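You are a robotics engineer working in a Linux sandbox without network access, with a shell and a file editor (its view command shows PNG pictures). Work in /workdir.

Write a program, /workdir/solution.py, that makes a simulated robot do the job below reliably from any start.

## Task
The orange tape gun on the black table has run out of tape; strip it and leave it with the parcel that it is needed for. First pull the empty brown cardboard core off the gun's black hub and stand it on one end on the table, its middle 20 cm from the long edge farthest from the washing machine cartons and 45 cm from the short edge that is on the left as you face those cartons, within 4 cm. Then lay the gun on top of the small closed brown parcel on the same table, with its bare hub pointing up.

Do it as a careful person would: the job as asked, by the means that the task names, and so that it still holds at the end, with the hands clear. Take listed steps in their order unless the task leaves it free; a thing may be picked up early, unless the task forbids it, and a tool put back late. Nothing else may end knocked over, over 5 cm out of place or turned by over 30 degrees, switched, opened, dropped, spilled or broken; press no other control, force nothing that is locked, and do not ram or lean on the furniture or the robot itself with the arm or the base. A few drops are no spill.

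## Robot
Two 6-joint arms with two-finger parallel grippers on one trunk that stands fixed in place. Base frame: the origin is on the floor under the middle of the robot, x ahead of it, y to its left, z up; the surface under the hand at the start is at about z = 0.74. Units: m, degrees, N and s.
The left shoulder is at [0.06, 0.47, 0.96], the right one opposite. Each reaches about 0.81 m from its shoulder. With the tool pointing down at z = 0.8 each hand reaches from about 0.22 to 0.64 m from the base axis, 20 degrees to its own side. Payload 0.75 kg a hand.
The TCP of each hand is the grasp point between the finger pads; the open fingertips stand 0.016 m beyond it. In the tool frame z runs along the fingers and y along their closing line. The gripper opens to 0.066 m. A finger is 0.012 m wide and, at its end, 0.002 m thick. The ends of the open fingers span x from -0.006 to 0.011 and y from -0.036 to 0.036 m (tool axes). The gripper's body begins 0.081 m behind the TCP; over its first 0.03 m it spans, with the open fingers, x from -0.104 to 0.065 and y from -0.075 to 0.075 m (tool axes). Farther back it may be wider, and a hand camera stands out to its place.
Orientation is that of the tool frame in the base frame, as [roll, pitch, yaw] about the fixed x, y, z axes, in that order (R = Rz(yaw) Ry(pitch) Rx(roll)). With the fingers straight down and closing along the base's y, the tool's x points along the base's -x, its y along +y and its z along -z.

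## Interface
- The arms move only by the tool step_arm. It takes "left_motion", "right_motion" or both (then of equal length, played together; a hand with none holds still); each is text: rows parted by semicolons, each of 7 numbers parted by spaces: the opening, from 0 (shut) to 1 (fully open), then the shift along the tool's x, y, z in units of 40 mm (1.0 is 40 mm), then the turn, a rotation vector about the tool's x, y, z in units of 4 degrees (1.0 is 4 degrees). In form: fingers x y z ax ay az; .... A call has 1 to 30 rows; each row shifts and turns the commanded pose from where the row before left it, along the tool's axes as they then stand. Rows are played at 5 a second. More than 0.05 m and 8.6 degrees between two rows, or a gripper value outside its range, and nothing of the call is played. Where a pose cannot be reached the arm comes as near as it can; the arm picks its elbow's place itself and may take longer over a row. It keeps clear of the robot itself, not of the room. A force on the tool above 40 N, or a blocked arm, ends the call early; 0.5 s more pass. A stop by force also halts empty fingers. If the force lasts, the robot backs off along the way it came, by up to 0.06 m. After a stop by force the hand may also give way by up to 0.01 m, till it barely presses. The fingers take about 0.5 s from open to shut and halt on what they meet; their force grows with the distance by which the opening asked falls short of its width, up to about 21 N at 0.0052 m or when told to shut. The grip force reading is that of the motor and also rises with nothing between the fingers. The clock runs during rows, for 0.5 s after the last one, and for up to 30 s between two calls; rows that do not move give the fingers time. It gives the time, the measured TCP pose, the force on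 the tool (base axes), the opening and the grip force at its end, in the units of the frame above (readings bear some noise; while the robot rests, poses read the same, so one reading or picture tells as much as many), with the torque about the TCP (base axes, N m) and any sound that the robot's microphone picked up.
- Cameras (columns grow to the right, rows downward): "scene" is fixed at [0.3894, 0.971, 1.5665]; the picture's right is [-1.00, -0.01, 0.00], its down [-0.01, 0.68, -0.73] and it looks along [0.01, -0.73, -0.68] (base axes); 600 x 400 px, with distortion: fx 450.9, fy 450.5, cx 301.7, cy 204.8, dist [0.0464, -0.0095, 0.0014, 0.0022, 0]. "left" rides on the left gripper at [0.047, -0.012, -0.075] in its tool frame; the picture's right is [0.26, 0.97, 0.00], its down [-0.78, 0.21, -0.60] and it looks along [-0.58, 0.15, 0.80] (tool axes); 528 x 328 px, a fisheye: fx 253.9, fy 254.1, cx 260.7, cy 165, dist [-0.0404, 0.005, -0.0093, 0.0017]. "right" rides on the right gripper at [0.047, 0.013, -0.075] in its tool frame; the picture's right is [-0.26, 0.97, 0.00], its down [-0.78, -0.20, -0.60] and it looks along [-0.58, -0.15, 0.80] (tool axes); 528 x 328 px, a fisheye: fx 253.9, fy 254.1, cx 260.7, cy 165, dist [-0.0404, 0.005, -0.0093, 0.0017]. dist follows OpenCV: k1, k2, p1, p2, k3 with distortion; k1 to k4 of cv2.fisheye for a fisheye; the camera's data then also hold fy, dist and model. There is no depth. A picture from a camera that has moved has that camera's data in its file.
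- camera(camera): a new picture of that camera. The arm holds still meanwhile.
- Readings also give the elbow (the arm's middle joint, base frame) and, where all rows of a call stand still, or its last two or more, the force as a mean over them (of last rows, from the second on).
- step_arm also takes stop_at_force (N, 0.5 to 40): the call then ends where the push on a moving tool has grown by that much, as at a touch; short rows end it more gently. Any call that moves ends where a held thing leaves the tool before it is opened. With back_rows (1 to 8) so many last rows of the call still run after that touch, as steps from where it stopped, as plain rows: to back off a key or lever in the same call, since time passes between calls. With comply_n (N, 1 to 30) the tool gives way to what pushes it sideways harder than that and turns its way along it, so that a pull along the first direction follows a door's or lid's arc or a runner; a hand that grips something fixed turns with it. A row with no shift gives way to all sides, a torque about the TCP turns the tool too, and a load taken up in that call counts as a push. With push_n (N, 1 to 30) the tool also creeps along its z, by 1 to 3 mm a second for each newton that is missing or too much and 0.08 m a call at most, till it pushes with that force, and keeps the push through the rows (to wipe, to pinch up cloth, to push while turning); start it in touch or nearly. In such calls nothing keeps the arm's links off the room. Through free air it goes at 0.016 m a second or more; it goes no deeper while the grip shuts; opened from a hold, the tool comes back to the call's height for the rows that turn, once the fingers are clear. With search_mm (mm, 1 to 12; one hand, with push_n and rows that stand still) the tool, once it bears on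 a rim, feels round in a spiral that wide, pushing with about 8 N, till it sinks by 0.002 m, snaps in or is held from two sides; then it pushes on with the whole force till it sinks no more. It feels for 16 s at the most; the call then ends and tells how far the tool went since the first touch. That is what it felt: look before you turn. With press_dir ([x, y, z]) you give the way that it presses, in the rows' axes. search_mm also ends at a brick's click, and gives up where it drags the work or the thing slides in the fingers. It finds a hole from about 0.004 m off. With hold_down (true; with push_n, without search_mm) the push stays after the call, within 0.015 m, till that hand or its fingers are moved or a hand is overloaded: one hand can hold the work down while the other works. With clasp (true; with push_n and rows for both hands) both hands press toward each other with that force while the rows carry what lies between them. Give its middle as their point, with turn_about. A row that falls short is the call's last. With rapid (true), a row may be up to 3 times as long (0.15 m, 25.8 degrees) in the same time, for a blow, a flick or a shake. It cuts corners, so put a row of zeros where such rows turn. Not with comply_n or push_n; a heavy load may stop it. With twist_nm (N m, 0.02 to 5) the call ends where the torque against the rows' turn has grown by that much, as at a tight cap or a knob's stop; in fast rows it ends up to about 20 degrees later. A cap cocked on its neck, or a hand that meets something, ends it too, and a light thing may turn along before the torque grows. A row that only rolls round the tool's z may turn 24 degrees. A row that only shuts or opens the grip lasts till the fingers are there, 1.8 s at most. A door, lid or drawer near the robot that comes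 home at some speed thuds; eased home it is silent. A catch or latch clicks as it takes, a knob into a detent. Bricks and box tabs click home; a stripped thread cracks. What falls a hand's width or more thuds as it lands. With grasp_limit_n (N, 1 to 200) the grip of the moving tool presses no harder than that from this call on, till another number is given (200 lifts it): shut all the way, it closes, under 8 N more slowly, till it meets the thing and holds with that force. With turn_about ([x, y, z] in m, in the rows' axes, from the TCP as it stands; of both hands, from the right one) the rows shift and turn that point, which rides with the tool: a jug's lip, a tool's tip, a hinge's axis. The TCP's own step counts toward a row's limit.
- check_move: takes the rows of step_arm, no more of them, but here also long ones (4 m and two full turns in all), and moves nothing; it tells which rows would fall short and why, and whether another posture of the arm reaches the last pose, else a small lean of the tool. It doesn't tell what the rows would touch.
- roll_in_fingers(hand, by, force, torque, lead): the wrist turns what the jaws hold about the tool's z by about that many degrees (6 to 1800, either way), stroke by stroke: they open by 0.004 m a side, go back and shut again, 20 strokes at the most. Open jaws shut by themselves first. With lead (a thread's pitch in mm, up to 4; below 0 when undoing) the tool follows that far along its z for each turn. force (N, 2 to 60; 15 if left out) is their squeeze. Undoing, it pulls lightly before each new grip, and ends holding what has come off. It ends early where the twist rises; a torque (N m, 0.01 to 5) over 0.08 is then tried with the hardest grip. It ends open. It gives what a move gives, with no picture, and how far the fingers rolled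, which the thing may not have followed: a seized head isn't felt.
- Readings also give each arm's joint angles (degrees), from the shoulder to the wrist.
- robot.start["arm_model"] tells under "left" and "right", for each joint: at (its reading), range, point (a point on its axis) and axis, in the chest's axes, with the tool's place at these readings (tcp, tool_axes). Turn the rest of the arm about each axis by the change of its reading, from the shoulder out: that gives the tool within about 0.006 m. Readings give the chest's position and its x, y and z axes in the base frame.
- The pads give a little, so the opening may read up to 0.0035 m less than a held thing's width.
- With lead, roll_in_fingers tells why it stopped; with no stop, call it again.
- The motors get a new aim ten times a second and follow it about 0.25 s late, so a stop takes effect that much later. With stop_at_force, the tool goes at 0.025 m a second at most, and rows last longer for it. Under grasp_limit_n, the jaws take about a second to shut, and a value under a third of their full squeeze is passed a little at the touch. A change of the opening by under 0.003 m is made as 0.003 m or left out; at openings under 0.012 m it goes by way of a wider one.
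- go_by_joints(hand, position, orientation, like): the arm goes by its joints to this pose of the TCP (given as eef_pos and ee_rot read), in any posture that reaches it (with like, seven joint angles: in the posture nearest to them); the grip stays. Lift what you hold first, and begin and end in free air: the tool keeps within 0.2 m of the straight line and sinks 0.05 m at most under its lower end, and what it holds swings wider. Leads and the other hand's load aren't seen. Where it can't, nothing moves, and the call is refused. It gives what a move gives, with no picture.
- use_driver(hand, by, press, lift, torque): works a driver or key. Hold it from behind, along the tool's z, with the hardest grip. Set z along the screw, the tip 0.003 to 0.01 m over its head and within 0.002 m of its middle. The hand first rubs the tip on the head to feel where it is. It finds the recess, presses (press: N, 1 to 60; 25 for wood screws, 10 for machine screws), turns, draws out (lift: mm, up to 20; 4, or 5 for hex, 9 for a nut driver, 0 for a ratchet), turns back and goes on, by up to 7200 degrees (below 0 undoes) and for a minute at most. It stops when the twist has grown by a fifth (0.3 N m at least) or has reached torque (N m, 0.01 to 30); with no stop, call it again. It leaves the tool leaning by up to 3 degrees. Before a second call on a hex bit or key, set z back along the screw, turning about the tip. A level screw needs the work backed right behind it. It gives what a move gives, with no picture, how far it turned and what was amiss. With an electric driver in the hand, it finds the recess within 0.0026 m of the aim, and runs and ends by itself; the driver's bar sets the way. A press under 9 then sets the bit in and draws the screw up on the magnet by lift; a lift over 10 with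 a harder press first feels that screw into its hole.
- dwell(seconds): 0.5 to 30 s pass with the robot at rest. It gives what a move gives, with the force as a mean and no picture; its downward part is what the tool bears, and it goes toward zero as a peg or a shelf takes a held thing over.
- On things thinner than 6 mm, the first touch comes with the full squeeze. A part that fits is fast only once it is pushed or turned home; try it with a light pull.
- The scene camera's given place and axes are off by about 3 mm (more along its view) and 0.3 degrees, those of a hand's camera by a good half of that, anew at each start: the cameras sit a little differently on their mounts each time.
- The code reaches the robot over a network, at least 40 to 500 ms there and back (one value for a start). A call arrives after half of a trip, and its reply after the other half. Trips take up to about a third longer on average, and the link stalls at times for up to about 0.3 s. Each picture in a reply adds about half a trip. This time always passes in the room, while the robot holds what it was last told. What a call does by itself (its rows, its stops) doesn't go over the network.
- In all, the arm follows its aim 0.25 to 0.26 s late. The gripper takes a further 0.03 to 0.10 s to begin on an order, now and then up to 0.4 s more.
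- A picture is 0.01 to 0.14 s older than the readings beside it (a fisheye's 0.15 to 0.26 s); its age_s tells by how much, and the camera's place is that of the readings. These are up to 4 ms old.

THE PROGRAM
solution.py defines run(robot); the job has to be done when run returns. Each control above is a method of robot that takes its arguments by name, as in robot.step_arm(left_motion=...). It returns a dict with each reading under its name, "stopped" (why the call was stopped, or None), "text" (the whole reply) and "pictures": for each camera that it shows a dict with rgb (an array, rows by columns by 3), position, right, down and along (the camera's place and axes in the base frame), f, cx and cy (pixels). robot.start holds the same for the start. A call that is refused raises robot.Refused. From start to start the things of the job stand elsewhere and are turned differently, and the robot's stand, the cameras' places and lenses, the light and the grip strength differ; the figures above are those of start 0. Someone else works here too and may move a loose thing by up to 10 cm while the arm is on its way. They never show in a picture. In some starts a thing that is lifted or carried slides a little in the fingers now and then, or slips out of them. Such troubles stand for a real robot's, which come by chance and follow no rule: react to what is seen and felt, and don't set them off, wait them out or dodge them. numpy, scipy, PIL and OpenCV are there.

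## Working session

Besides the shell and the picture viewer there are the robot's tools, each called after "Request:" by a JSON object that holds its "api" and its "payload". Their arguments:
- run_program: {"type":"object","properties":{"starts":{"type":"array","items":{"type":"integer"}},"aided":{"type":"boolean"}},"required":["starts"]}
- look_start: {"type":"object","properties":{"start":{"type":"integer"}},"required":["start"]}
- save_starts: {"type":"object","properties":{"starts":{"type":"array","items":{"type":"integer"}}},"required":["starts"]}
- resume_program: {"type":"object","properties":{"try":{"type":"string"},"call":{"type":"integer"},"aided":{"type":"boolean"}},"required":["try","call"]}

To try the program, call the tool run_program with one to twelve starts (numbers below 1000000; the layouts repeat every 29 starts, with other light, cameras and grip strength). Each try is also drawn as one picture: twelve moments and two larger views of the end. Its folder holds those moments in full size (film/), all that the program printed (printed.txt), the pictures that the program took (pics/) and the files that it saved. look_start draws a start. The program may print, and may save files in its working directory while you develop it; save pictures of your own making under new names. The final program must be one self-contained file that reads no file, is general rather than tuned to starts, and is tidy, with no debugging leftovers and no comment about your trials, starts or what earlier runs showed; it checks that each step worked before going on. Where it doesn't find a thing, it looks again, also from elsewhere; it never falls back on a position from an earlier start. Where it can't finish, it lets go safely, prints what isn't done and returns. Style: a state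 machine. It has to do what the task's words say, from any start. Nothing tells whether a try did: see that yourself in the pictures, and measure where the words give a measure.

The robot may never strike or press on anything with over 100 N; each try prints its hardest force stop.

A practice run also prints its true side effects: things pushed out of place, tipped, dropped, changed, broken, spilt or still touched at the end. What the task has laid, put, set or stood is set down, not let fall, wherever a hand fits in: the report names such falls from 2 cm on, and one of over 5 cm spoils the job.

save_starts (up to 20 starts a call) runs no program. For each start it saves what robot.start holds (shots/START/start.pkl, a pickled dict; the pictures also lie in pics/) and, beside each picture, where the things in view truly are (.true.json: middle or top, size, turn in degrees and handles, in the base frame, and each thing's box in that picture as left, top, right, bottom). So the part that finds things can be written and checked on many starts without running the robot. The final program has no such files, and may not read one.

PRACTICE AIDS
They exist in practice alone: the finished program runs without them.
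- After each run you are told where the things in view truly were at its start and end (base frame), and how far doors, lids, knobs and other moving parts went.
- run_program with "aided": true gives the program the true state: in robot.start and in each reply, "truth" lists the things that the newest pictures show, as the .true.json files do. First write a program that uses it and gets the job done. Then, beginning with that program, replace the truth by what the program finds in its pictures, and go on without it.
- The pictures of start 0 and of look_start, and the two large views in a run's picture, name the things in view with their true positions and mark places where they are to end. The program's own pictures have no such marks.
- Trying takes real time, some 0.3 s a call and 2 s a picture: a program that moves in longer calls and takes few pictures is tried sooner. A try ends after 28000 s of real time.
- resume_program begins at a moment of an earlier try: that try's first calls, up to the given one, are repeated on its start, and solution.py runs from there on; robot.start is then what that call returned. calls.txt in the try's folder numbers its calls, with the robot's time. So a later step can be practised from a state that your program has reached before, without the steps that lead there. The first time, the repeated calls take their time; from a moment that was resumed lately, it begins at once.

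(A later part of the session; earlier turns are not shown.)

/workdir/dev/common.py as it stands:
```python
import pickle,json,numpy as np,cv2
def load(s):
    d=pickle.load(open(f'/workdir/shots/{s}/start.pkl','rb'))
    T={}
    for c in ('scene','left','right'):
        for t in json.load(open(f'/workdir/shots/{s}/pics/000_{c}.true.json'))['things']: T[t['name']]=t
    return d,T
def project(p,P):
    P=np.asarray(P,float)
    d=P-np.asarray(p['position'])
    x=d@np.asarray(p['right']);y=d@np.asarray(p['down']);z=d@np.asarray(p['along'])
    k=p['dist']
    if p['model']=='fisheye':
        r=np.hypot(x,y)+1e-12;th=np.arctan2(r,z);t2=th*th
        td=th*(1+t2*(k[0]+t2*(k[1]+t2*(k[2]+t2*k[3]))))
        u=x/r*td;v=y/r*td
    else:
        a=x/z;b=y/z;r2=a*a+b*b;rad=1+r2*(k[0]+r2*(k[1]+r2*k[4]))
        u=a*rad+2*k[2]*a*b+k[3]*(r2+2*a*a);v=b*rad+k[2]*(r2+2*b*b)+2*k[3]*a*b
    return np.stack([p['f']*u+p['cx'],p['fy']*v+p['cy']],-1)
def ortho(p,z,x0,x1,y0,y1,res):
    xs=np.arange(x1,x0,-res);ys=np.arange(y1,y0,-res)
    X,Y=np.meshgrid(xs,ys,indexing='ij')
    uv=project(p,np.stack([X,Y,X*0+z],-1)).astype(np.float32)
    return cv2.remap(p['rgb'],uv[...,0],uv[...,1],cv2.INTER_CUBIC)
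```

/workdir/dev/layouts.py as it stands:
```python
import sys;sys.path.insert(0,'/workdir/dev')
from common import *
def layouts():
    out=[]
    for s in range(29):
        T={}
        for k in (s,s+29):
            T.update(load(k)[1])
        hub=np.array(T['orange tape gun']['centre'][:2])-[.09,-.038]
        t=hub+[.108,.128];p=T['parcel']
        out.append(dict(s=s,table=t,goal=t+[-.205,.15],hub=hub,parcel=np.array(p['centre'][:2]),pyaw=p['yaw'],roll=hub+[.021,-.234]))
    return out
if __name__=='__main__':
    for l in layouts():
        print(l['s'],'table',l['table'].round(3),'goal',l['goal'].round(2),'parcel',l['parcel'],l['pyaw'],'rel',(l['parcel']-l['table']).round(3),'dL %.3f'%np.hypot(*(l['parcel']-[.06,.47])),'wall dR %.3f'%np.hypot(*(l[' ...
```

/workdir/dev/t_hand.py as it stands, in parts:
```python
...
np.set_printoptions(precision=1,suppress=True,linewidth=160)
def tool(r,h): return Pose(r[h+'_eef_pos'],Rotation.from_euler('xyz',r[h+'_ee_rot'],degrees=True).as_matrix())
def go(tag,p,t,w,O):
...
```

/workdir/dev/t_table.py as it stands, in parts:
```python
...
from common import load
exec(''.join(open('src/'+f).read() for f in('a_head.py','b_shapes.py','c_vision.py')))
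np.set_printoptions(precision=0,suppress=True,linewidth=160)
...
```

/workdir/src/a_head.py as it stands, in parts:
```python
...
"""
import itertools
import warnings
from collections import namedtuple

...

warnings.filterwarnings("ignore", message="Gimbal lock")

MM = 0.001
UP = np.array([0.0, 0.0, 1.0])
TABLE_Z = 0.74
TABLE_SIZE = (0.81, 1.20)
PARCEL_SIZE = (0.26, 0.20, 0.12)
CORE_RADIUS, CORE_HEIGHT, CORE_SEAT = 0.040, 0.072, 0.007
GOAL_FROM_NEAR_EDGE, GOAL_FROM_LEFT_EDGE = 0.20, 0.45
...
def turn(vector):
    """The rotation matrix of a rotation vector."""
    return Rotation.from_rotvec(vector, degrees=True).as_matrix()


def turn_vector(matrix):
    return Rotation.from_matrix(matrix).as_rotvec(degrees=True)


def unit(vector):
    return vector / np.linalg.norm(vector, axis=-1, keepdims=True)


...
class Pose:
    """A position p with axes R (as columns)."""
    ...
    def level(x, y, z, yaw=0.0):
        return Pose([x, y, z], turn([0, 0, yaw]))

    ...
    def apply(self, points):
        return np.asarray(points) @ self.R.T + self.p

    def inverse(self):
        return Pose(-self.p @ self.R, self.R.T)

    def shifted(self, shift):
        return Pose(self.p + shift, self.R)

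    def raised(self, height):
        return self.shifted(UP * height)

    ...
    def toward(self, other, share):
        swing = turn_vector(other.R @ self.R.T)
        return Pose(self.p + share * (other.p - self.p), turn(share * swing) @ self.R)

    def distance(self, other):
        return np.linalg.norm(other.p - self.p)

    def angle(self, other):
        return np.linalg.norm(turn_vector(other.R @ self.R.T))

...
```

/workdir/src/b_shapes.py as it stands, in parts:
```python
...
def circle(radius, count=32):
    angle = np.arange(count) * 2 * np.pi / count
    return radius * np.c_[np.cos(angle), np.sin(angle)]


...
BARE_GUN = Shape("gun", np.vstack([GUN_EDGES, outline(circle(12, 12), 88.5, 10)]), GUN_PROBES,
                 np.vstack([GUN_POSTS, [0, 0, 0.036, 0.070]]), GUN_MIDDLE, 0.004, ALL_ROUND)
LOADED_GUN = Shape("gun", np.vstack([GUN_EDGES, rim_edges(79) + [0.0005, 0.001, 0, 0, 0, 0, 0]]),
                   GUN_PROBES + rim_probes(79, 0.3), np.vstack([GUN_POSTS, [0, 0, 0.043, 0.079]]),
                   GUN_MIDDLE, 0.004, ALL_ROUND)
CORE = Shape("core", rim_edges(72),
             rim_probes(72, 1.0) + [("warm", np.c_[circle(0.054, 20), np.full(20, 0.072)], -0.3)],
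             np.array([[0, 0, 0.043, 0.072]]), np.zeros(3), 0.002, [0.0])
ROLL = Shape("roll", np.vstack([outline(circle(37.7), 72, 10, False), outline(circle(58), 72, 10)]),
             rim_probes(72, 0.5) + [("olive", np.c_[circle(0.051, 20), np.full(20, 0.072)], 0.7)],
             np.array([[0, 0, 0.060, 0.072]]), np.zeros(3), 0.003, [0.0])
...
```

View /workdir/dev/z.png

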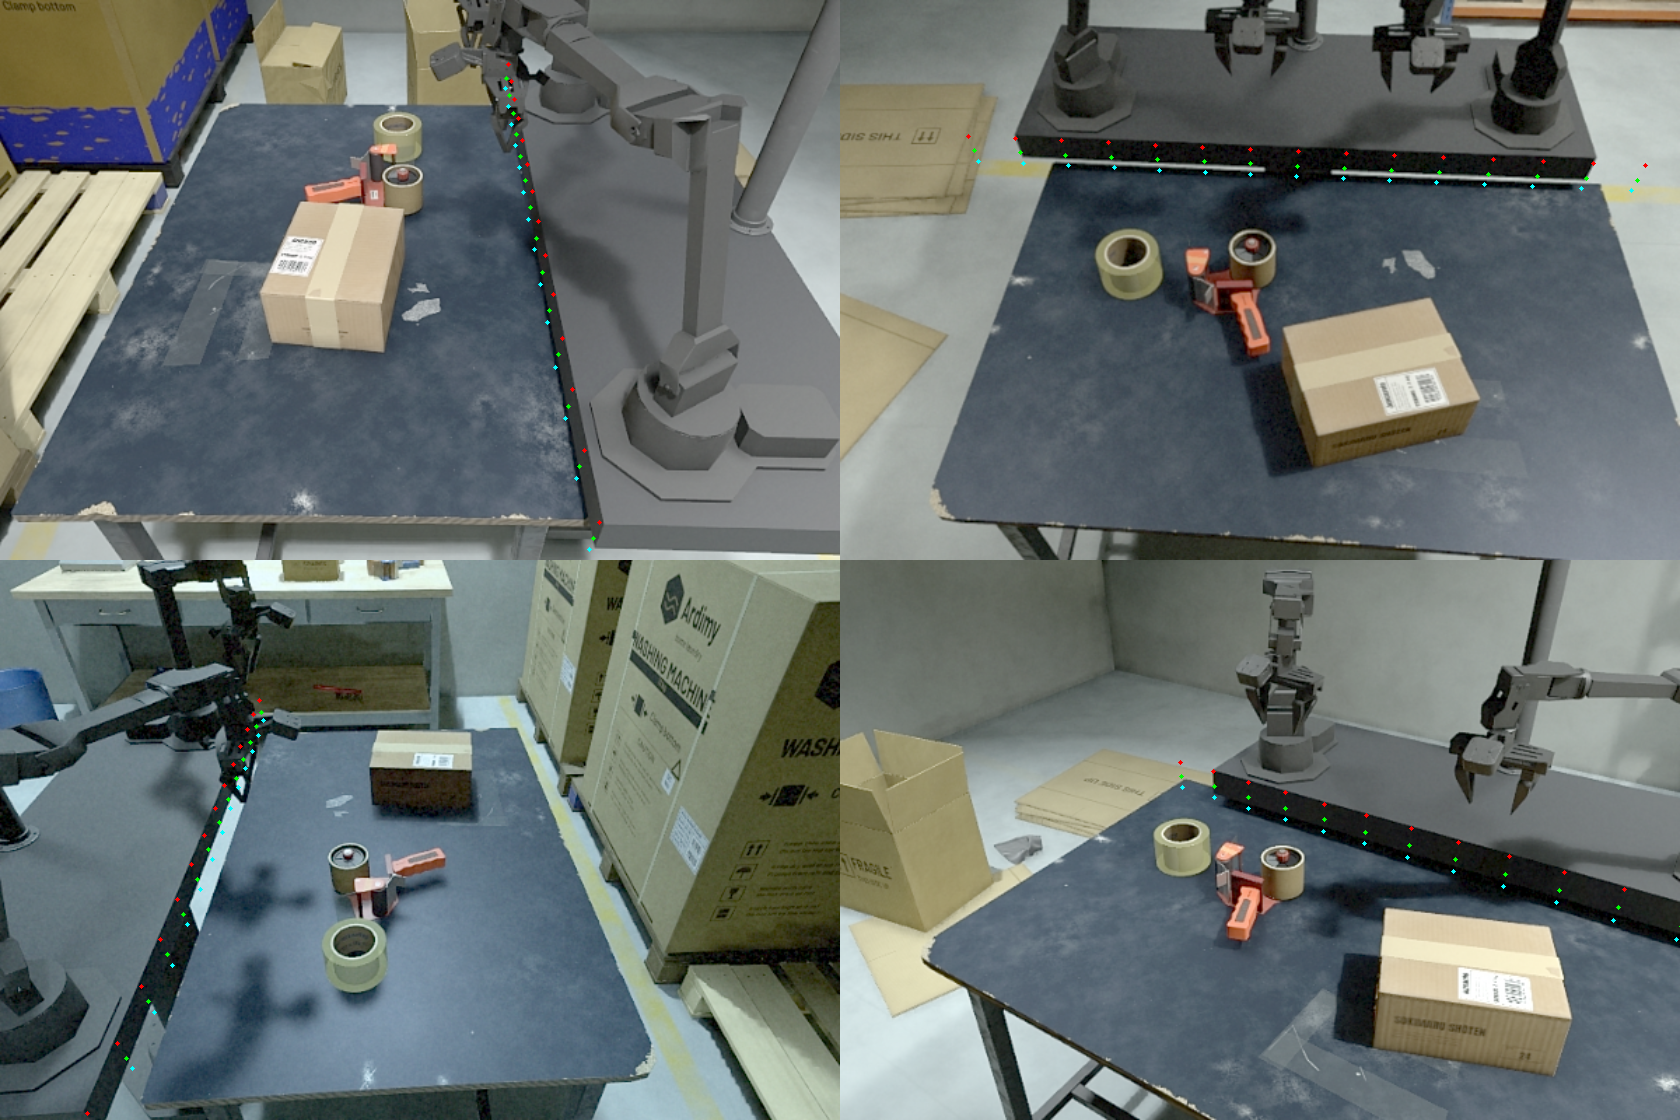

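```bash
cd /workdir; cat > src/d_arm.py <<'EOF'
# ---------------------------------------------------------------- the arms

UPPER_ARM, FOREARM, HAND, ELBOW_BEND = 0.3059, 0.300, 0.1998, 11.31
FULL_OPENING = 0.066
FINGERTIP = np.array([0.0045, 0.0, 0.016])
# The joint angles to keep within. They leave out the stretched elbow and the straight wrist.
JOINT_RANGE = np.array([[-150, -90, 33, -130, 8, -160], [150, 67, 170, 130, 121, 160]])
JOINT_MARGIN = np.array([8, 4, 9, 12, 6, 15])
# Where each joint comes to rest, relative to its command, after moving up or down its scale.
REST_RISING = np.array([-0.18, 0.10, -0.08, -0.22, -0.28, -0.23])
REST_FALLING = np.array([0.18, 2.22, 0.92, 0.22, 0.26, 0.23])

# Balls (x, y, z, radius) that fill the hand; for a finger, y counts outward from its pad.
FINGER_BALLS = np.array([(4, 3, 9, 6), (2, 8, -5, 11), (11, 13, -25, 14), (-11, 13, -25, 14),
                         (0, 20, -52, 22)]) * MM
BODY_BALLS = np.array([(0, -48, -85, 28), (0, 0, -85, 30), (0, 48, -85, 28), (48, 0, -88, 22),
                       (-45, 0, -112, 20), (-80, 0, -108, 30), (0, 0, -130, 35), (0, 0, -165, 35),
                       (0, 0, -200, 38)]) * MM


def hand_balls(tool, opening):
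    finger = FINGER_BALLS + [0, opening / 2, 0, 0]
    return tool.carry(np.vstack([finger, finger * [1, -1, 1, 1], BODY_BALLS]))


def fingertips_at(point, down, closing):
    """The tool pose that has the fingertips at point, with the given z and y axes."""
    axes = np.column_stack([np.cross(closing, down), closing, down])
    return Pose(point - axes @ FINGERTIP, axes)


def link_axes(heading, pitch):
    """A turn about z, then one about the turned y."""
    (ch, sh), (cp, sp) = ((math.cos(a), math.sin(a)) for a in map(math.radians, (heading, pitch)))
    return np.array([[ch * cp, -sh, ch * sp], [sh * cp, ch, sh * sp], [-sp, 0, cp]])


def angle_of(y, x):
    return math.degrees(math.atan2(y, x))


class Arm:
    """One arm: its kinematics, and moves that make up for the play in its joints."""

    def __init__(self, robot, side, readings):
        self.robot, self.side, self.readings = robot, side, readings
        outward = 1 if side == "left" else -1
        self.shoulder = np.array([0.06, 0.47 * outward, 0.96])
        self.parked = Pose([0.22, 0.22 * outward, 1.02], np.diag([-1, 1, -1]))
        self.lean = np.eye(3)  # turns the tool's axes as read into its axes as seen
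        self.rest = (REST_RISING + REST_FALLING) / 2
        self.opening = FULL_OPENING

    @property
    def tool(self):
        axes = Rotation.from_euler("xyz", self.readings[self.side + "_ee_rot"], degrees=True)
        return Pose(self.readings[self.side + "_eef_pos"], self.lean @ axes.as_matrix())

    @property
    def width(self):
        return self.readings[self.side + "_width"]

    def joints(self, tool):
        """The joint angles for a tool pose, with the elbow up and the wrist bent down."""
        axes = self.lean.T @ tool.R
        x, y, z = tool.p - HAND * axes[:, 2] - self.shoulder
        span = math.hypot(x, y, z)
        heading, slope = angle_of(y, x), angle_of(math.hypot(x, y), z)
        upper, lower = (math.degrees(math.acos(min((a * a + span * span - b * b) / (2 * a * span), 1)))
                        for a, b in ((UPPER_ARM, FOREARM), (FOREARM, UPPER_ARM)))
        wrist = link_axes(heading, slope + lower).T @ axes
        return np.array([heading, slope - upper - ELBOW_BEND, upper + lower + ELBOW_BEND,
                         angle_of(wrist[1, 2], wrist[0, 2]),
                         angle_of(math.hypot(wrist[0, 2], wrist[1, 2]), wrist[2, 2]),
                         angle_of(wrist[2, 1], -wrist[2, 0])])

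    def links(self, joints):
        """The elbow, the wrist and the tool's pose at the given joint angles."""
        forearm = link_axes(joints[0], joints[1] + joints[2])
        elbow = self.shoulder + UPPER_ARM * link_axes(joints[0], joints[1] + ELBOW_BEND)[:, 2]
        wrist = elbow + FOREARM * forearm[:, 2]
        axes = forearm @ link_axes(joints[3], joints[4]) @ link_axes(joints[5], 0)
        return elbow, wrist, Pose(wrist + HAND * axes[:, 2], self.lean @ axes)

    def strain(self, tool):
        """Near 0 for an easy posture, and 1 or more for one that is out of reach."""
        joints = self.joints(tool)
        slack = np.minimum(joints - JOINT_RANGE[0], JOINT_RANGE[1] - joints)
        return np.exp(-slack / JOINT_MARGIN).sum()

    def balls(self, joints=None):
        """Balls that fill the hand and the forearm."""
        elbow, wrist, tool = self.links(self.joints(self.tool) if joints is None else joints)
        forearm = np.c_[np.linspace(elbow, wrist, 6)[:-1], np.full(5, 0.04)]
        return np.vstack([hand_balls(tool, self.width), forearm])

    def play(self, rows, **options):
        """Plays rows; False if they were stopped early."""
        for first in range(0, len(rows), 30):
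            text = ";".join(" ".join(f"{value:.4f}" for value in [self.opening / FULL_OPENING, *row])
                            for row in rows[first:first + 30])
            self.readings.update(self.robot.step_arm(**{self.side + "_motion": text}, **options))
            if self.readings["stopped"]:
                return False
        return True

    def follow(self, path):
        """Moves through joint angles, leading each joint by what it lags in its direction."""
        anchor = self.joints(self.tool)
        command = self.links(anchor - self.rest)[2]
        rows = []
        for joints in path:
            moved = np.abs(joints - anchor) > 0.08
            self.rest = np.where(moved, np.where(joints > anchor, REST_RISING, REST_FALLING), self.rest)
            anchor = np.where(moved, joints, anchor)
            start, end = command, self.links(joints - self.rest)[2]
            count = int(max(start.distance(end) / 0.045, start.angle(end) / 8)) + 1
            for share in np.arange(1, count + 1) / count:
                target = start.toward(end, share)
                axes = self.lean.T @ command.R
                rows.append(np.r_[(target.p - command.p) @ axes / 0.04,
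                                  turn_vector(command.R.T @ target.R) / 4])
                command = target
        return self.play(rows)

    def move(self, *targets, pace=0.02):
        """Moves the tool on straight lines through the targets, pace at a time."""
        path, start = [], self.tool
        for end in targets:
            count = max(2, int(max(start.distance(end) / pace, start.angle(end) / 5)) + 1)
            path += [self.joints(start.toward(end, share)) for share in np.arange(1, count + 1) / count]
            start = end
        return self.follow(path)

    def settle(self, target, pace=0.02, within=0.0015):
        """Moves through free air to the target and makes up for what is left."""
        for _ in range(3):
            if not self.move(target, pace=pace):
                return False
            if self.tool.distance(target) < within:
                break
        return True

    def lower(self, target):
        """Comes down to the target, or to what is in the way, without pressing hard."""
        if not self.move(target, pace=0.005):
            return False
        for _ in range(3):
            height = self.tool.p[2]
            step = min(height - target.p[2], 0.004)
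            if step < 0.001:
                break
            if not self.move(Pose([*target.p[:2], height - step], target.R)):
                return False
            if height - self.tool.p[2] < 0.3 * step:
                break
        return True

    def swing_path(self, *targets):
        """Joint angles through the targets, with all joints turning evenly."""
        path, tool = [], self.tool
        for target in targets:
            start, end = self.joints(tool), self.joints(target)
            count = int(max(tool.distance(target) / 0.03, np.abs(end - start).max() / 7)) + 2
            path += list(np.linspace(start, end, count + 1)[1:])
            tool = target
        return path

    def set_opening(self, opening):
        self.opening = opening
        return self.play([np.zeros(6)] * 2)

    def press_down(self, force):
        """Presses straight down, and keeps the push till this hand moves again."""
        down = (-UP @ self.tool.R).tolist()
        return self.play([np.zeros(6)] * 15, push_n=force, press_dir=down, hold_down=True)


EOF
python3 - <<'EOF'
import re
s=open('/workdir/src/a_head.py').read()
s=s.replace("import itertools\nimport warnings\n","import itertools\nimport math\n").replace('warnings.filterwarnings("ignore", message="Gimbal lock")\n\n','')
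s=s.replace('''    def inverse(self):''','''    def carry(self, balls):
        """Applies the pose to rows that begin with a point."""
        balls = np.array(balls, float)
        balls[:, :3] = self.apply(balls[:, :3])
        return balls

    def inverse(self):''')
open('/workdir/src/a_head.py','w').write(s)
EOF
cat > src/e_plan.py <<'EOF'
# ---------------------------------------------------------------- grips and where they fit

WALL_OPENING, RIM_OPENING = 0.034, 0.015
WALL_NORMAL = unit(np.array([1.0, 0.1, 0.0]))
WALL_BALANCE = np.array([0.065, -0.035, 0.0])  # the gun's centre of mass, seen from above
HOVER, SHIFT_HEIGHT, PULL_HEIGHT, LAY_HEIGHT = 0.075, 0.02, 0.10, 0.025
GUN_BALLS = LOADED_GUN.posts[:, [0, 1, 2, 2]]
CORE_BALLS = np.c_[circle(0.034, 12), np.full((12, 2), 0.009)]


def wall_grip(lean):
    """Across the wall between hub and handle, leaning along it; in the gun's frame."""
    return fingertips_at(np.array([0.086, -0.026, 0.059]), turn(WALL_NORMAL * lean) @ -UP, -WALL_NORMAL)


def rim_grip(bearing, sign, lean=0):
    """Across the core's wall from above, leaning along the rim; in the core's frame."""
    outward = turn([0, 0, bearing])[:, 0]
    return fingertips_at(outward * CORE_RADIUS + UP * (CORE_HEIGHT - 0.009),
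                         turn(outward * sign * lean) @ -UP, sign * outward)


def pin_grip(bearing, lean, facing):
    """Shut fingers on the gun's top plate, leaning toward a bearing; in the gun's frame."""
    axes = turn(turn([0, 0, bearing])[:, 1] * lean) @ turn([0, 0, facing]) @ np.diag([1, -1, -1])
    return fingertips_at(np.array([0.031, -0.092, 0.084]), axes[:, 2], axes[:, 1])


def least(options):
    """The option of the least risk; each option is a tuple that begins with its risk."""
    return min(options, key=lambda option: option[0])


def closeness(gap):
    """Near 0 for a wide gap, and 1 or more for one that is too narrow."""
    return math.exp(min((0.004 - gap) / 0.011, 50))


def ball_gap(some, others):
    distances = np.linalg.norm(some[:, None, :3] - others[:, :3], axis=2)
    return (distances - some[:, 3:] - others[:, 3]).min()


def box_gap(balls, box, size):
    """The gap between balls and a box that stands on the given pose."""
    beyond = np.abs((balls[:, :3] - box.p) @ box.R - UP * size[2] / 2) - np.divide(size, 2)
    distances = np.linalg.norm(np.maximum(beyond, 0), axis=1) + np.minimum(beyond[:, :2].max(axis=1), 0) * (beyond[:, 2] < 0)
    return (distances - balls[:, 3]).min()


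def post_gap(balls, posts, pose):
    """The gap between balls and the posts of a thing at the given pose."""
    points = (balls[:, :3] - pose.p) @ pose.R
    aside = np.hypot(points[:, :1] - posts[:, 0], points[:, 1:2] - posts[:, 1]) - posts[:, 2]
    above = points[:, 2:] - posts[:, 3]
    distances = np.where(above > 0, np.hypot(np.maximum(aside, 0), above), aside)
    return (distances - balls[:, 3:]).min()


class Layout:
    """Where the things are, and how the hands can best go about each step among them.

    Each choice comes with a risk, from near 0 when there is room to 1 or more when it can't work.
    """

    SHIFT_GRIPS = [wall_grip(lean) for lean in (0, 10, 20, 30)]
    LIFT_GRIPS = [wall_grip(-lean) * Pose([0, 0, 0], turn([0, 0, 180])) for lean in (0, 15, 25, 35, 45, 52)]
    PULL_GRIPS = [rim_grip(bearing, sign) for bearing in (45, 90, 135, 180) for sign in (1, -1)]
    RIM_GRIPS = [rim_grip(bearing, 1, lean) for bearing in range(0, 360, 30) for lean in (0, -20, -35)]
    PIN_GRIPS = [pin_grip(bearing, lean, facing) for bearing in (-90, -135) for lean in (20, 35)
                 for facing in (180, 225, 270)]

    def __init__(self, left, right):
        self.left, self.right = left, right
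        self.table = self.parcel = self.roll = self.gun = self.core = None
        self.crowding = np.array([[closeness(min(
            ball_gap(hand_balls(pin, 0), hand_balls(grip.raised(CORE_SEAT + rise), RIM_OPENING))
            for rise in (0, 0.04, 0.08, 0.12))) for grip in self.PULL_GRIPS] for pin in self.PIN_GRIPS])

    @property
    def goal(self):
        return self.table * Pose([GOAL_FROM_NEAR_EDGE - TABLE_SIZE[0] / 2,
                                  TABLE_SIZE[1] / 2 - GOAL_FROM_LEFT_EDGE, 0])

    def gap(self, balls, gun=None, core=None):
        """The gap from balls to the parcel, the roll, the robot's stand, and a gun or core if given."""
        front = max(0.18, self.table.p[0] - TABLE_SIZE[0] / 2)
        gaps = [box_gap(balls, self.parcel, PARCEL_SIZE),
                box_gap(balls, Pose([0, 0, TABLE_Z]), (2 * front, 1.3, 0.095))]
        for shape, pose in ((ROLL, self.roll), (BARE_GUN, gun), (CORE, core)):
            if pose:
                gaps.append(post_gap(balls, shape.posts, pose))
        return min(gaps)

    def risk(self, arm, tool, opening, rise, **others):
        """Of a hand's being at a pose, and of its coming down there from rise above it."""
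        strain = max(arm.strain(tool), arm.strain(tool.raised(rise)))
        return strain if strain > 1 else strain + closeness(self.gap(hand_balls(tool, opening), **others))

    def plan_rim_grip(self, arm, core, gun=None):
        """The risk and the grip for taking a core by its rim, with one hand."""
        return least((self.risk(arm, core * grip, RIM_OPENING, HOVER, gun=gun) + 0.005 * (180 - grip.tilt), grip)
                     for grip in self.RIM_GRIPS)

    def plan_pull(self, gun):
        """The risk, the right hand's pin on the gun and the left hand's grip on the core."""
        core = gun.raised(CORE_SEAT)
        grips = np.array([self.risk(self.left, core * grip, RIM_OPENING, PULL_HEIGHT) for grip in self.PULL_GRIPS])
        pins = np.array([self.risk(self.right, gun * pin, 0, HOVER) for pin in self.PIN_GRIPS])
        risks = pins[:, None] + grips + self.crowding
        i, j = np.unravel_index(risks.argmin(), risks.shape)
        return risks[i, j], self.PIN_GRIPS[i], self.PULL_GRIPS[j]

    def plan_core_place(self, gun):
        """The risk and the place for the core: on its goal, or beside it if that is tight."""
        offsets = [np.zeros(2), *circle(0.011, 8), *circle(0.022, 12)]
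        places = (self.goal.shifted([*offset, 0]) for offset in offsets)
        return least((closeness(self.gap(place.carry(CORE_BALLS), gun=gun))
                      + (place.distance(self.goal) / 0.035) ** 2, place) for place in places)

    def plan_stand(self, gun, place, grip):
        """The risk and the tool's pose for standing the core on its place, held by grip."""
        tools = (place * Pose.level(0, 0, 0, yaw) * grip for yaw in range(0, 360, 20))
        return least((self.risk(self.left, tool, WALL_OPENING, PULL_HEIGHT, gun=gun)
                      + self.left.tool.angle(tool) / 2000, tool) for tool in tools)

    def plan_lay(self, grip):
        """The risk and the gun's pose on the parcel, for the left hand with the given grip."""
        top = self.parcel.raised(PARCEL_SIZE[2])
        away = unit((top.p - self.left.shoulder) * [1, 1, 0])
        options = []
        for short, swing in itertools.product(np.arange(0, 0.1, 0.015), (-30, -15, 0, 15, 30)):
            middle = top.p - short * away
            gun = Pose.level(*middle, angle_of(away[1], away[0]) + 84 + swing) * Pose(-WALL_BALANCE)
            inset = (np.divide(PARCEL_SIZE[:2], 2) - np.abs(top.inverse().apply(middle)[:2])).min()
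            strain = max(self.left.strain((gun * grip).raised(rise)) for rise in (0, LAY_HEIGHT))
            options.append((strain + math.exp((0.03 - inset) / 0.018) + 2 * short, gun))
        return least(options)

    def lay_risks(self):
        return [self.plan_lay(grip)[0] for grip in self.LIFT_GRIPS]

    def plan_lift(self, gun, core, lay_risks):
        """The risk and the left hand's grip for lifting the gun onto the parcel."""
        rise = PARCEL_SIZE[2] + LAY_HEIGHT
        return least((self.risk(self.left, gun * grip, WALL_OPENING, rise, core=core) + lay_risk, grip)
                     for grip, lay_risk in zip(self.LIFT_GRIPS, lay_risks))

    def plan_shift(self, spot, core):
        """The risk, the right hand's grip and the gun's way for moving the gun to a spot."""
        corner = Pose([spot.p[0], self.gun.p[1], spot.p[2]], spot.R)
        ways = []
        for way in ([spot], [corner, spot]):
            poses = [a.toward(b, share) for a, b in zip([self.gun] + way, way) for share in (0.2, 0.4, 0.6, 0.8)]
            gap = min(self.gap(pose.carry(GUN_BALLS), core=core) for pose in poses)
            ways.append((closeness(gap) + 0.02 * len(way), way))
        way_risk, way = least(ways)
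        risk, grip = least((sum(self.risk(self.right, pose * grip, WALL_OPENING, HOVER, core=core)
                                for pose in [self.gun] + way), grip) for grip in self.SHIFT_GRIPS)
        return risk + way_risk, grip, way

    def spot_risk(self, spot, core, lay_risks, limit=np.inf):
        """The risk of the steps that are left, with the gun on a spot; core is None till it stands."""
        risk = 0
        if not core:
            risk, core = self.plan_core_place(spot)
            risk += self.plan_pull(spot)[0] if risk < limit else 0
        return risk + (self.plan_lift(spot, core, lay_risks)[0] if risk < limit else 0)

    def plan_spot(self, core):
        """The risk, the grip and the way for moving the gun to the best spot for what is left."""
        lay_risks = self.lay_risks()
        best = (np.inf, None, None)
        for x, y, yaw in itertools.product(np.arange(0.25, 0.48, 0.02), np.arange(-0.14, 0.17, 0.02),
                                           range(-60, 61, 15)):
            spot = Pose.level(x, y, self.gun.p[2], yaw)
            risk = closeness(self.gap(spot.carry(GUN_BALLS), core=core or self.goal) - 0.005)
            risk += 0.2 * spot.distance(self.gun) + spot.angle(self.gun) / 2000
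            if risk < min(best[0], 2):
                risk += self.spot_risk(spot, core, lay_risks, min(best[0], 3) - risk)
            if risk < min(best[0], 2):
                shift_risk, grip, way = self.plan_shift(spot, core)
                best = least([best, (risk + shift_risk, grip, way)])
        return best


EOF
cat > dev/t_plan.py <<'EOF'
import sys,time; sys.path.insert(0,'dev')
from layouts import layouts
exec(''.join(open('src/'+f).read() for f in('a_head.py','b_shapes.py','c_vision.py','d_arm.py','e_plan.py')))
np.set_printoptions(precision=2,suppress=True,linewidth=160)
rd={s+k:v for s in('left','right') for k,v in(('_eef_pos',[.35,.1,.95]),('_ee_rot',[180,0,180]),('_width',.066))}
L,R=Arm(None,'left',rd),Arm(None,'right',rd)
def make(l):
    w=Layout(L,R);w.table=Pose([*l['table'],.74]);w.parcel=Pose.level(*l['parcel'],.74,l['pyaw']);w.roll=Pose([*l['roll'],.74]);w.gun=Pose([*l['hub'],.74]);return w
if __name__=='__main__':
  print(Layout(L,R).crowding)
  for g in Layout.LIFT_GRIPS[2:3]+Layout.SHIFT_GRIPS[2:3]: print(g.R[:,0],g.R[:,2])
  for l in layouts():
    if sys.argv[1:] and str(l['s']) not in sys.argv[1:]: continue
    w=make(l);t0=time.time();r,grip,way=w.plan_spot(None);t=time.time()-t0
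    if grip is None: print(l['s'],'none');continue
    sp=way[-1];rc,place=w.plan_core_place(sp);rp,pin,pg=w.plan_pull(sp);rl,lg=w.plan_lift(sp,place,w.lay_risks());ry,lay=w.plan_lay(lg)
    print(l['s'],'risk %.2f'%r,'spot',sp.p[:2],'%.0f'%sp.yaw,'way',len(way),'shift %.2f lean %.0f'%(w.plan_shift(sp,None)[0],180-grip.tilt),'core %.2f stand %.2f pull %.2f (%d,%d) lift %.2f lay %.2f lean %.0f'%(rc,w.plan_stand(sp,place,pg)[0],rp,Layout.PIN_GRIPS.index(pin),Layout.PULL_GRIPS.index(pg),rl-ry,ry,180-lg.tilt),'gap %.0f'%(1000*w.gap(sp.carry(GUN_BALLS),core=w.goal)),'t%.1f'%t)
EOF
python3 dev/t_plan.py
```

```text
[[ 0.38  0.06  0.15  0.1   0.1   0.14  0.06  1.37]
 [ 4.03  0.09  0.09  0.09  0.06  0.1   0.36  6.78]
 [ 1.21  0.61  1.57  1.03  1.21  1.53  0.67  4.17]
 [ 0.05  0.01  0.01  0.01  0.01  0.01  0.01  0.2 ]
 [ 0.16  0.    0.01  0.01  0.    0.01  0.05  2.13]
 [ 0.15  0.03  0.07  0.05  0.05  0.07  0.05  0.5 ]
 [ 0.62  0.32  0.63  0.56  0.39  0.66  0.64  4.72]
 [ 4.94  0.43  0.2   0.26  0.17  0.23  3.65 40.53]
 [14.27  7.7  12.65 13.13  7.24 13.97  4.59 10.09]
 [ 0.12  0.07  0.11  0.12  0.06  0.12  0.78 17.01]
 [ 0.15  0.03  0.07  0.06  0.05  0.14  1.08 23.14]
 [ 0.97  0.69  0.69  0.97  0.37  0.8  15.03 28.62]]
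[-0.09  0.9  -0.42] [ 0.04 -0.42 -0.91]
[ 0.09 -0.94 -0.34] [-0.03  0.34 -0.94]
0 risk 0.60 spot [ 0.27 -0.06] -15 way 1 shift 0.07 lean 10 core 0.01 stand 0.03 pull 0.22 (1,4) lift 0.18 lay 0.03 lean 35 gap 45 t2.1
1 risk 0.31 spot [ 0.31 -0.02] 0 way 1 shift 0.07 lean 20 core 0.00 stand 0.01 pull 0.07 (4,2) lift 0.07 lay 0.07 lean 45 gap 57 t4.5
2 risk 0.23 spot [0.35 0.  ] 0 way 1 shift 0.06 lean 30 core 0.00 stand 0.02 pull 0.05 (4,5) lift 0.04 lay 0.04 lean 45 gap 69 t5.6
3 risk 0.27 spot [ 0.29 -0.04] 0 way 1 shift 0.06 lean 20 core 0.02 stand 0.02 pull 0.09 (4,2) lift 0.03 lay 0.03 lean 35 gap 59 t3.8
4 risk 0.26 spot [0.33 0.02] 0 way 1 shift 0.13 lean 30 core 0.00 stand 0.02 pull 0.04 (4,2) lift 0.03 lay 0.03 lean 35 gap 95 t6.8
5 risk 0.38 spot [0.35 0.  ] 0 way 1 shift 0.13 lean 30 core 0.00 stand 0.01 pull 0.05 (4,5) lift 0.04 lay 0.13 lean 45 gap 101 t7.8
6 risk 0.94 spot [ 0.27 -0.08] -15 way 1 shift 0.05 lean 0 core 0.01 stand 0.01 pull 0.34 (1,4) lift 0.28 lay 0.10 lean 45 gap 33 t2.0
7 risk 0.57 spot [ 0.31 -0.04] -15 way 1 shift 0.07 lean 20 core 0.00 stand 0.01 pull 0.15 (1,4) lift 0.12 lay 0.16 lean 45 gap 60 t3.8
8 risk 0.29 spot [ 0.29 -0.04] 15 way 1 shift 0.06 lean 20 core 0.01 stand 0.04 pull 0.06 (4,2) lift 0.07 lay 0.03 lean 25 gap 65 t4.4
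9 risk 0.27 spot [ 0.29 -0.04] 0 way 1 shift 0.07 lean 30 core 0.00 stand 0.02 pull 0.09 (4,2) lift 0.04 lay 0.03 lean 35 gap 67 t4.6
10 risk 0.51 spot [0.35 0.  ] 0 way 2 shift 0.22 lean 30 core 0.00 stand 0.01 pull 0.05 (4,5) lift 0.08 lay 0.13 lean 52 gap 79 t6.9
11 risk 1.17 spot [ 0.25 -0.1 ] 15 way 1 shift 0.07 lean 0 core 0.07 stand 0.02 pull 0.49 (4,2) lift 0.24 lay 0.03 lean 25 gap 26 t2.2
12 risk 0.49 spot [ 0.31 -0.04] -15 way 1 shift 0.06 lean 20 core 0.00 stand 0.01 pull 0.15 (1,4) lift 0.12 lay 0.10 lean 45 gap 60 t4.0
13 risk 17.41 spot [ 0.33 -0.02] -15 way 1 shift 16.86 lean 0 core 0.01 stand 0.04 pull 0.20 (1,4) lift 0.08 lay 0.12 lean 45 gap 35 t3.9
14 risk 0.37 spot [0.33 0.  ] 0 way 1 shift 0.12 lean 30 core 0.00 stand 0.01 pull 0.05 (4,5) lift 0.05 lay 0.12 lean 45 gap 65 t6.2
15 risk 0.19 spot [0.33 0.  ] 0 way 1 shift 0.05 lean 30 core 0.00 stand 0.03 pull 0.05 (4,5) lift 0.03 lay 0.03 lean 35 gap 67 t6.1
16 risk 0.44 spot [ 0.31 -0.04] -15 way 1 shift 0.06 lean 20 core 0.00 stand 0.01 pull 0.15 (1,4) lift 0.12 lay 0.06 lean 45 gap 60 t5.3
17 risk 0.29 spot [0.33 0.  ] 0 way 1 shift 0.12 lean 30 core 0.00 stand 0.01 pull 0.05 (4,5) lift 0.03 lay 0.05 lean 35 gap 61 t4.1
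18 risk 1.15 spot [ 0.27 -0.08] -15 way 1 shift 0.06 lean 10 core 0.00 stand 0.01 pull 0.34 (1,4) lift 0.50 lay 0.14 lean 45 gap 44 t1.4
19 risk 0.83 spot [ 0.31 -0.04] 0 way 1 shift 0.11 lean 30 core 0.04 stand 0.03 pull 0.11 (4,2) lift 0.27 lay 0.18 lean 35 gap 39 t2.3
20 risk 0.71 spot [ 0.27 -0.06] 0 way 1 shift 0.04 lean 10 core 0.01 stand 0.01 pull 0.13 (4,2) lift 0.27 lay 0.17 lean 35 gap 47 t1.8
21 risk 0.49 spot [ 0.27 -0.08] 30 way 1 shift 0.04 lean 10 core 0.02 stand 0.02 pull 0.23 (4,2) lift 0.08 lay 0.02 lean 25 gap 46 t2.7
22 risk 0.64 spot [ 0.27 -0.08] 0 way 1 shift 0.04 lean 10 core 0.01 stand 0.07 pull 0.28 (3,3) lift 0.17 lay 0.08 lean 35 gap 47 t2.0
23 risk 1.04 spot [ 0.27 -0.08] -15 way 1 shift 0.07 lean 0 core 0.01 stand 0.01 pull 0.34 (1,4) lift 0.28 lay 0.12 lean 45 gap 28 t1.2
24 risk 4.14 spot [0.35 0.  ] 0 way 1 shift 3.92 lean 30 core 0.00 stand 0.01 pull 0.06 (4,5) lift 0.05 lay 0.08 lean 45 gap 107 t6.0
25 risk 0.27 spot [ 0.33 -0.02] 0 way 1 shift 0.05 lean 20 core 0.00 stand 0.01 pull 0.07 (4,5) lift 0.05 lay 0.07 lean 45 gap 73 t3.5
26 risk 4.07 spot [0.33 0.  ] 0 way 1 shift 3.92 lean 30 core 0.00 stand 0.01 pull 0.05 (4,2) lift 0.03 lay 0.04 lean 35 gap 87 t6.0
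27 risk 0.50 spot [ 0.27 -0.08] 30 way 1 shift 0.04 lean 10 core 0.02 stand 0.01 pull 0.23 (4,2) lift 0.08 lay 0.03 lean 25 gap 46 t2.2
28 risk 0.22 spot [ 0.29 -0.02] 15 way 1 shift 0.07 lean 30 core 0.00 stand 0.02 pull 0.04 (4,2) lift 0.03 lay 0.03 lean 25 gap 66 t3.1
```

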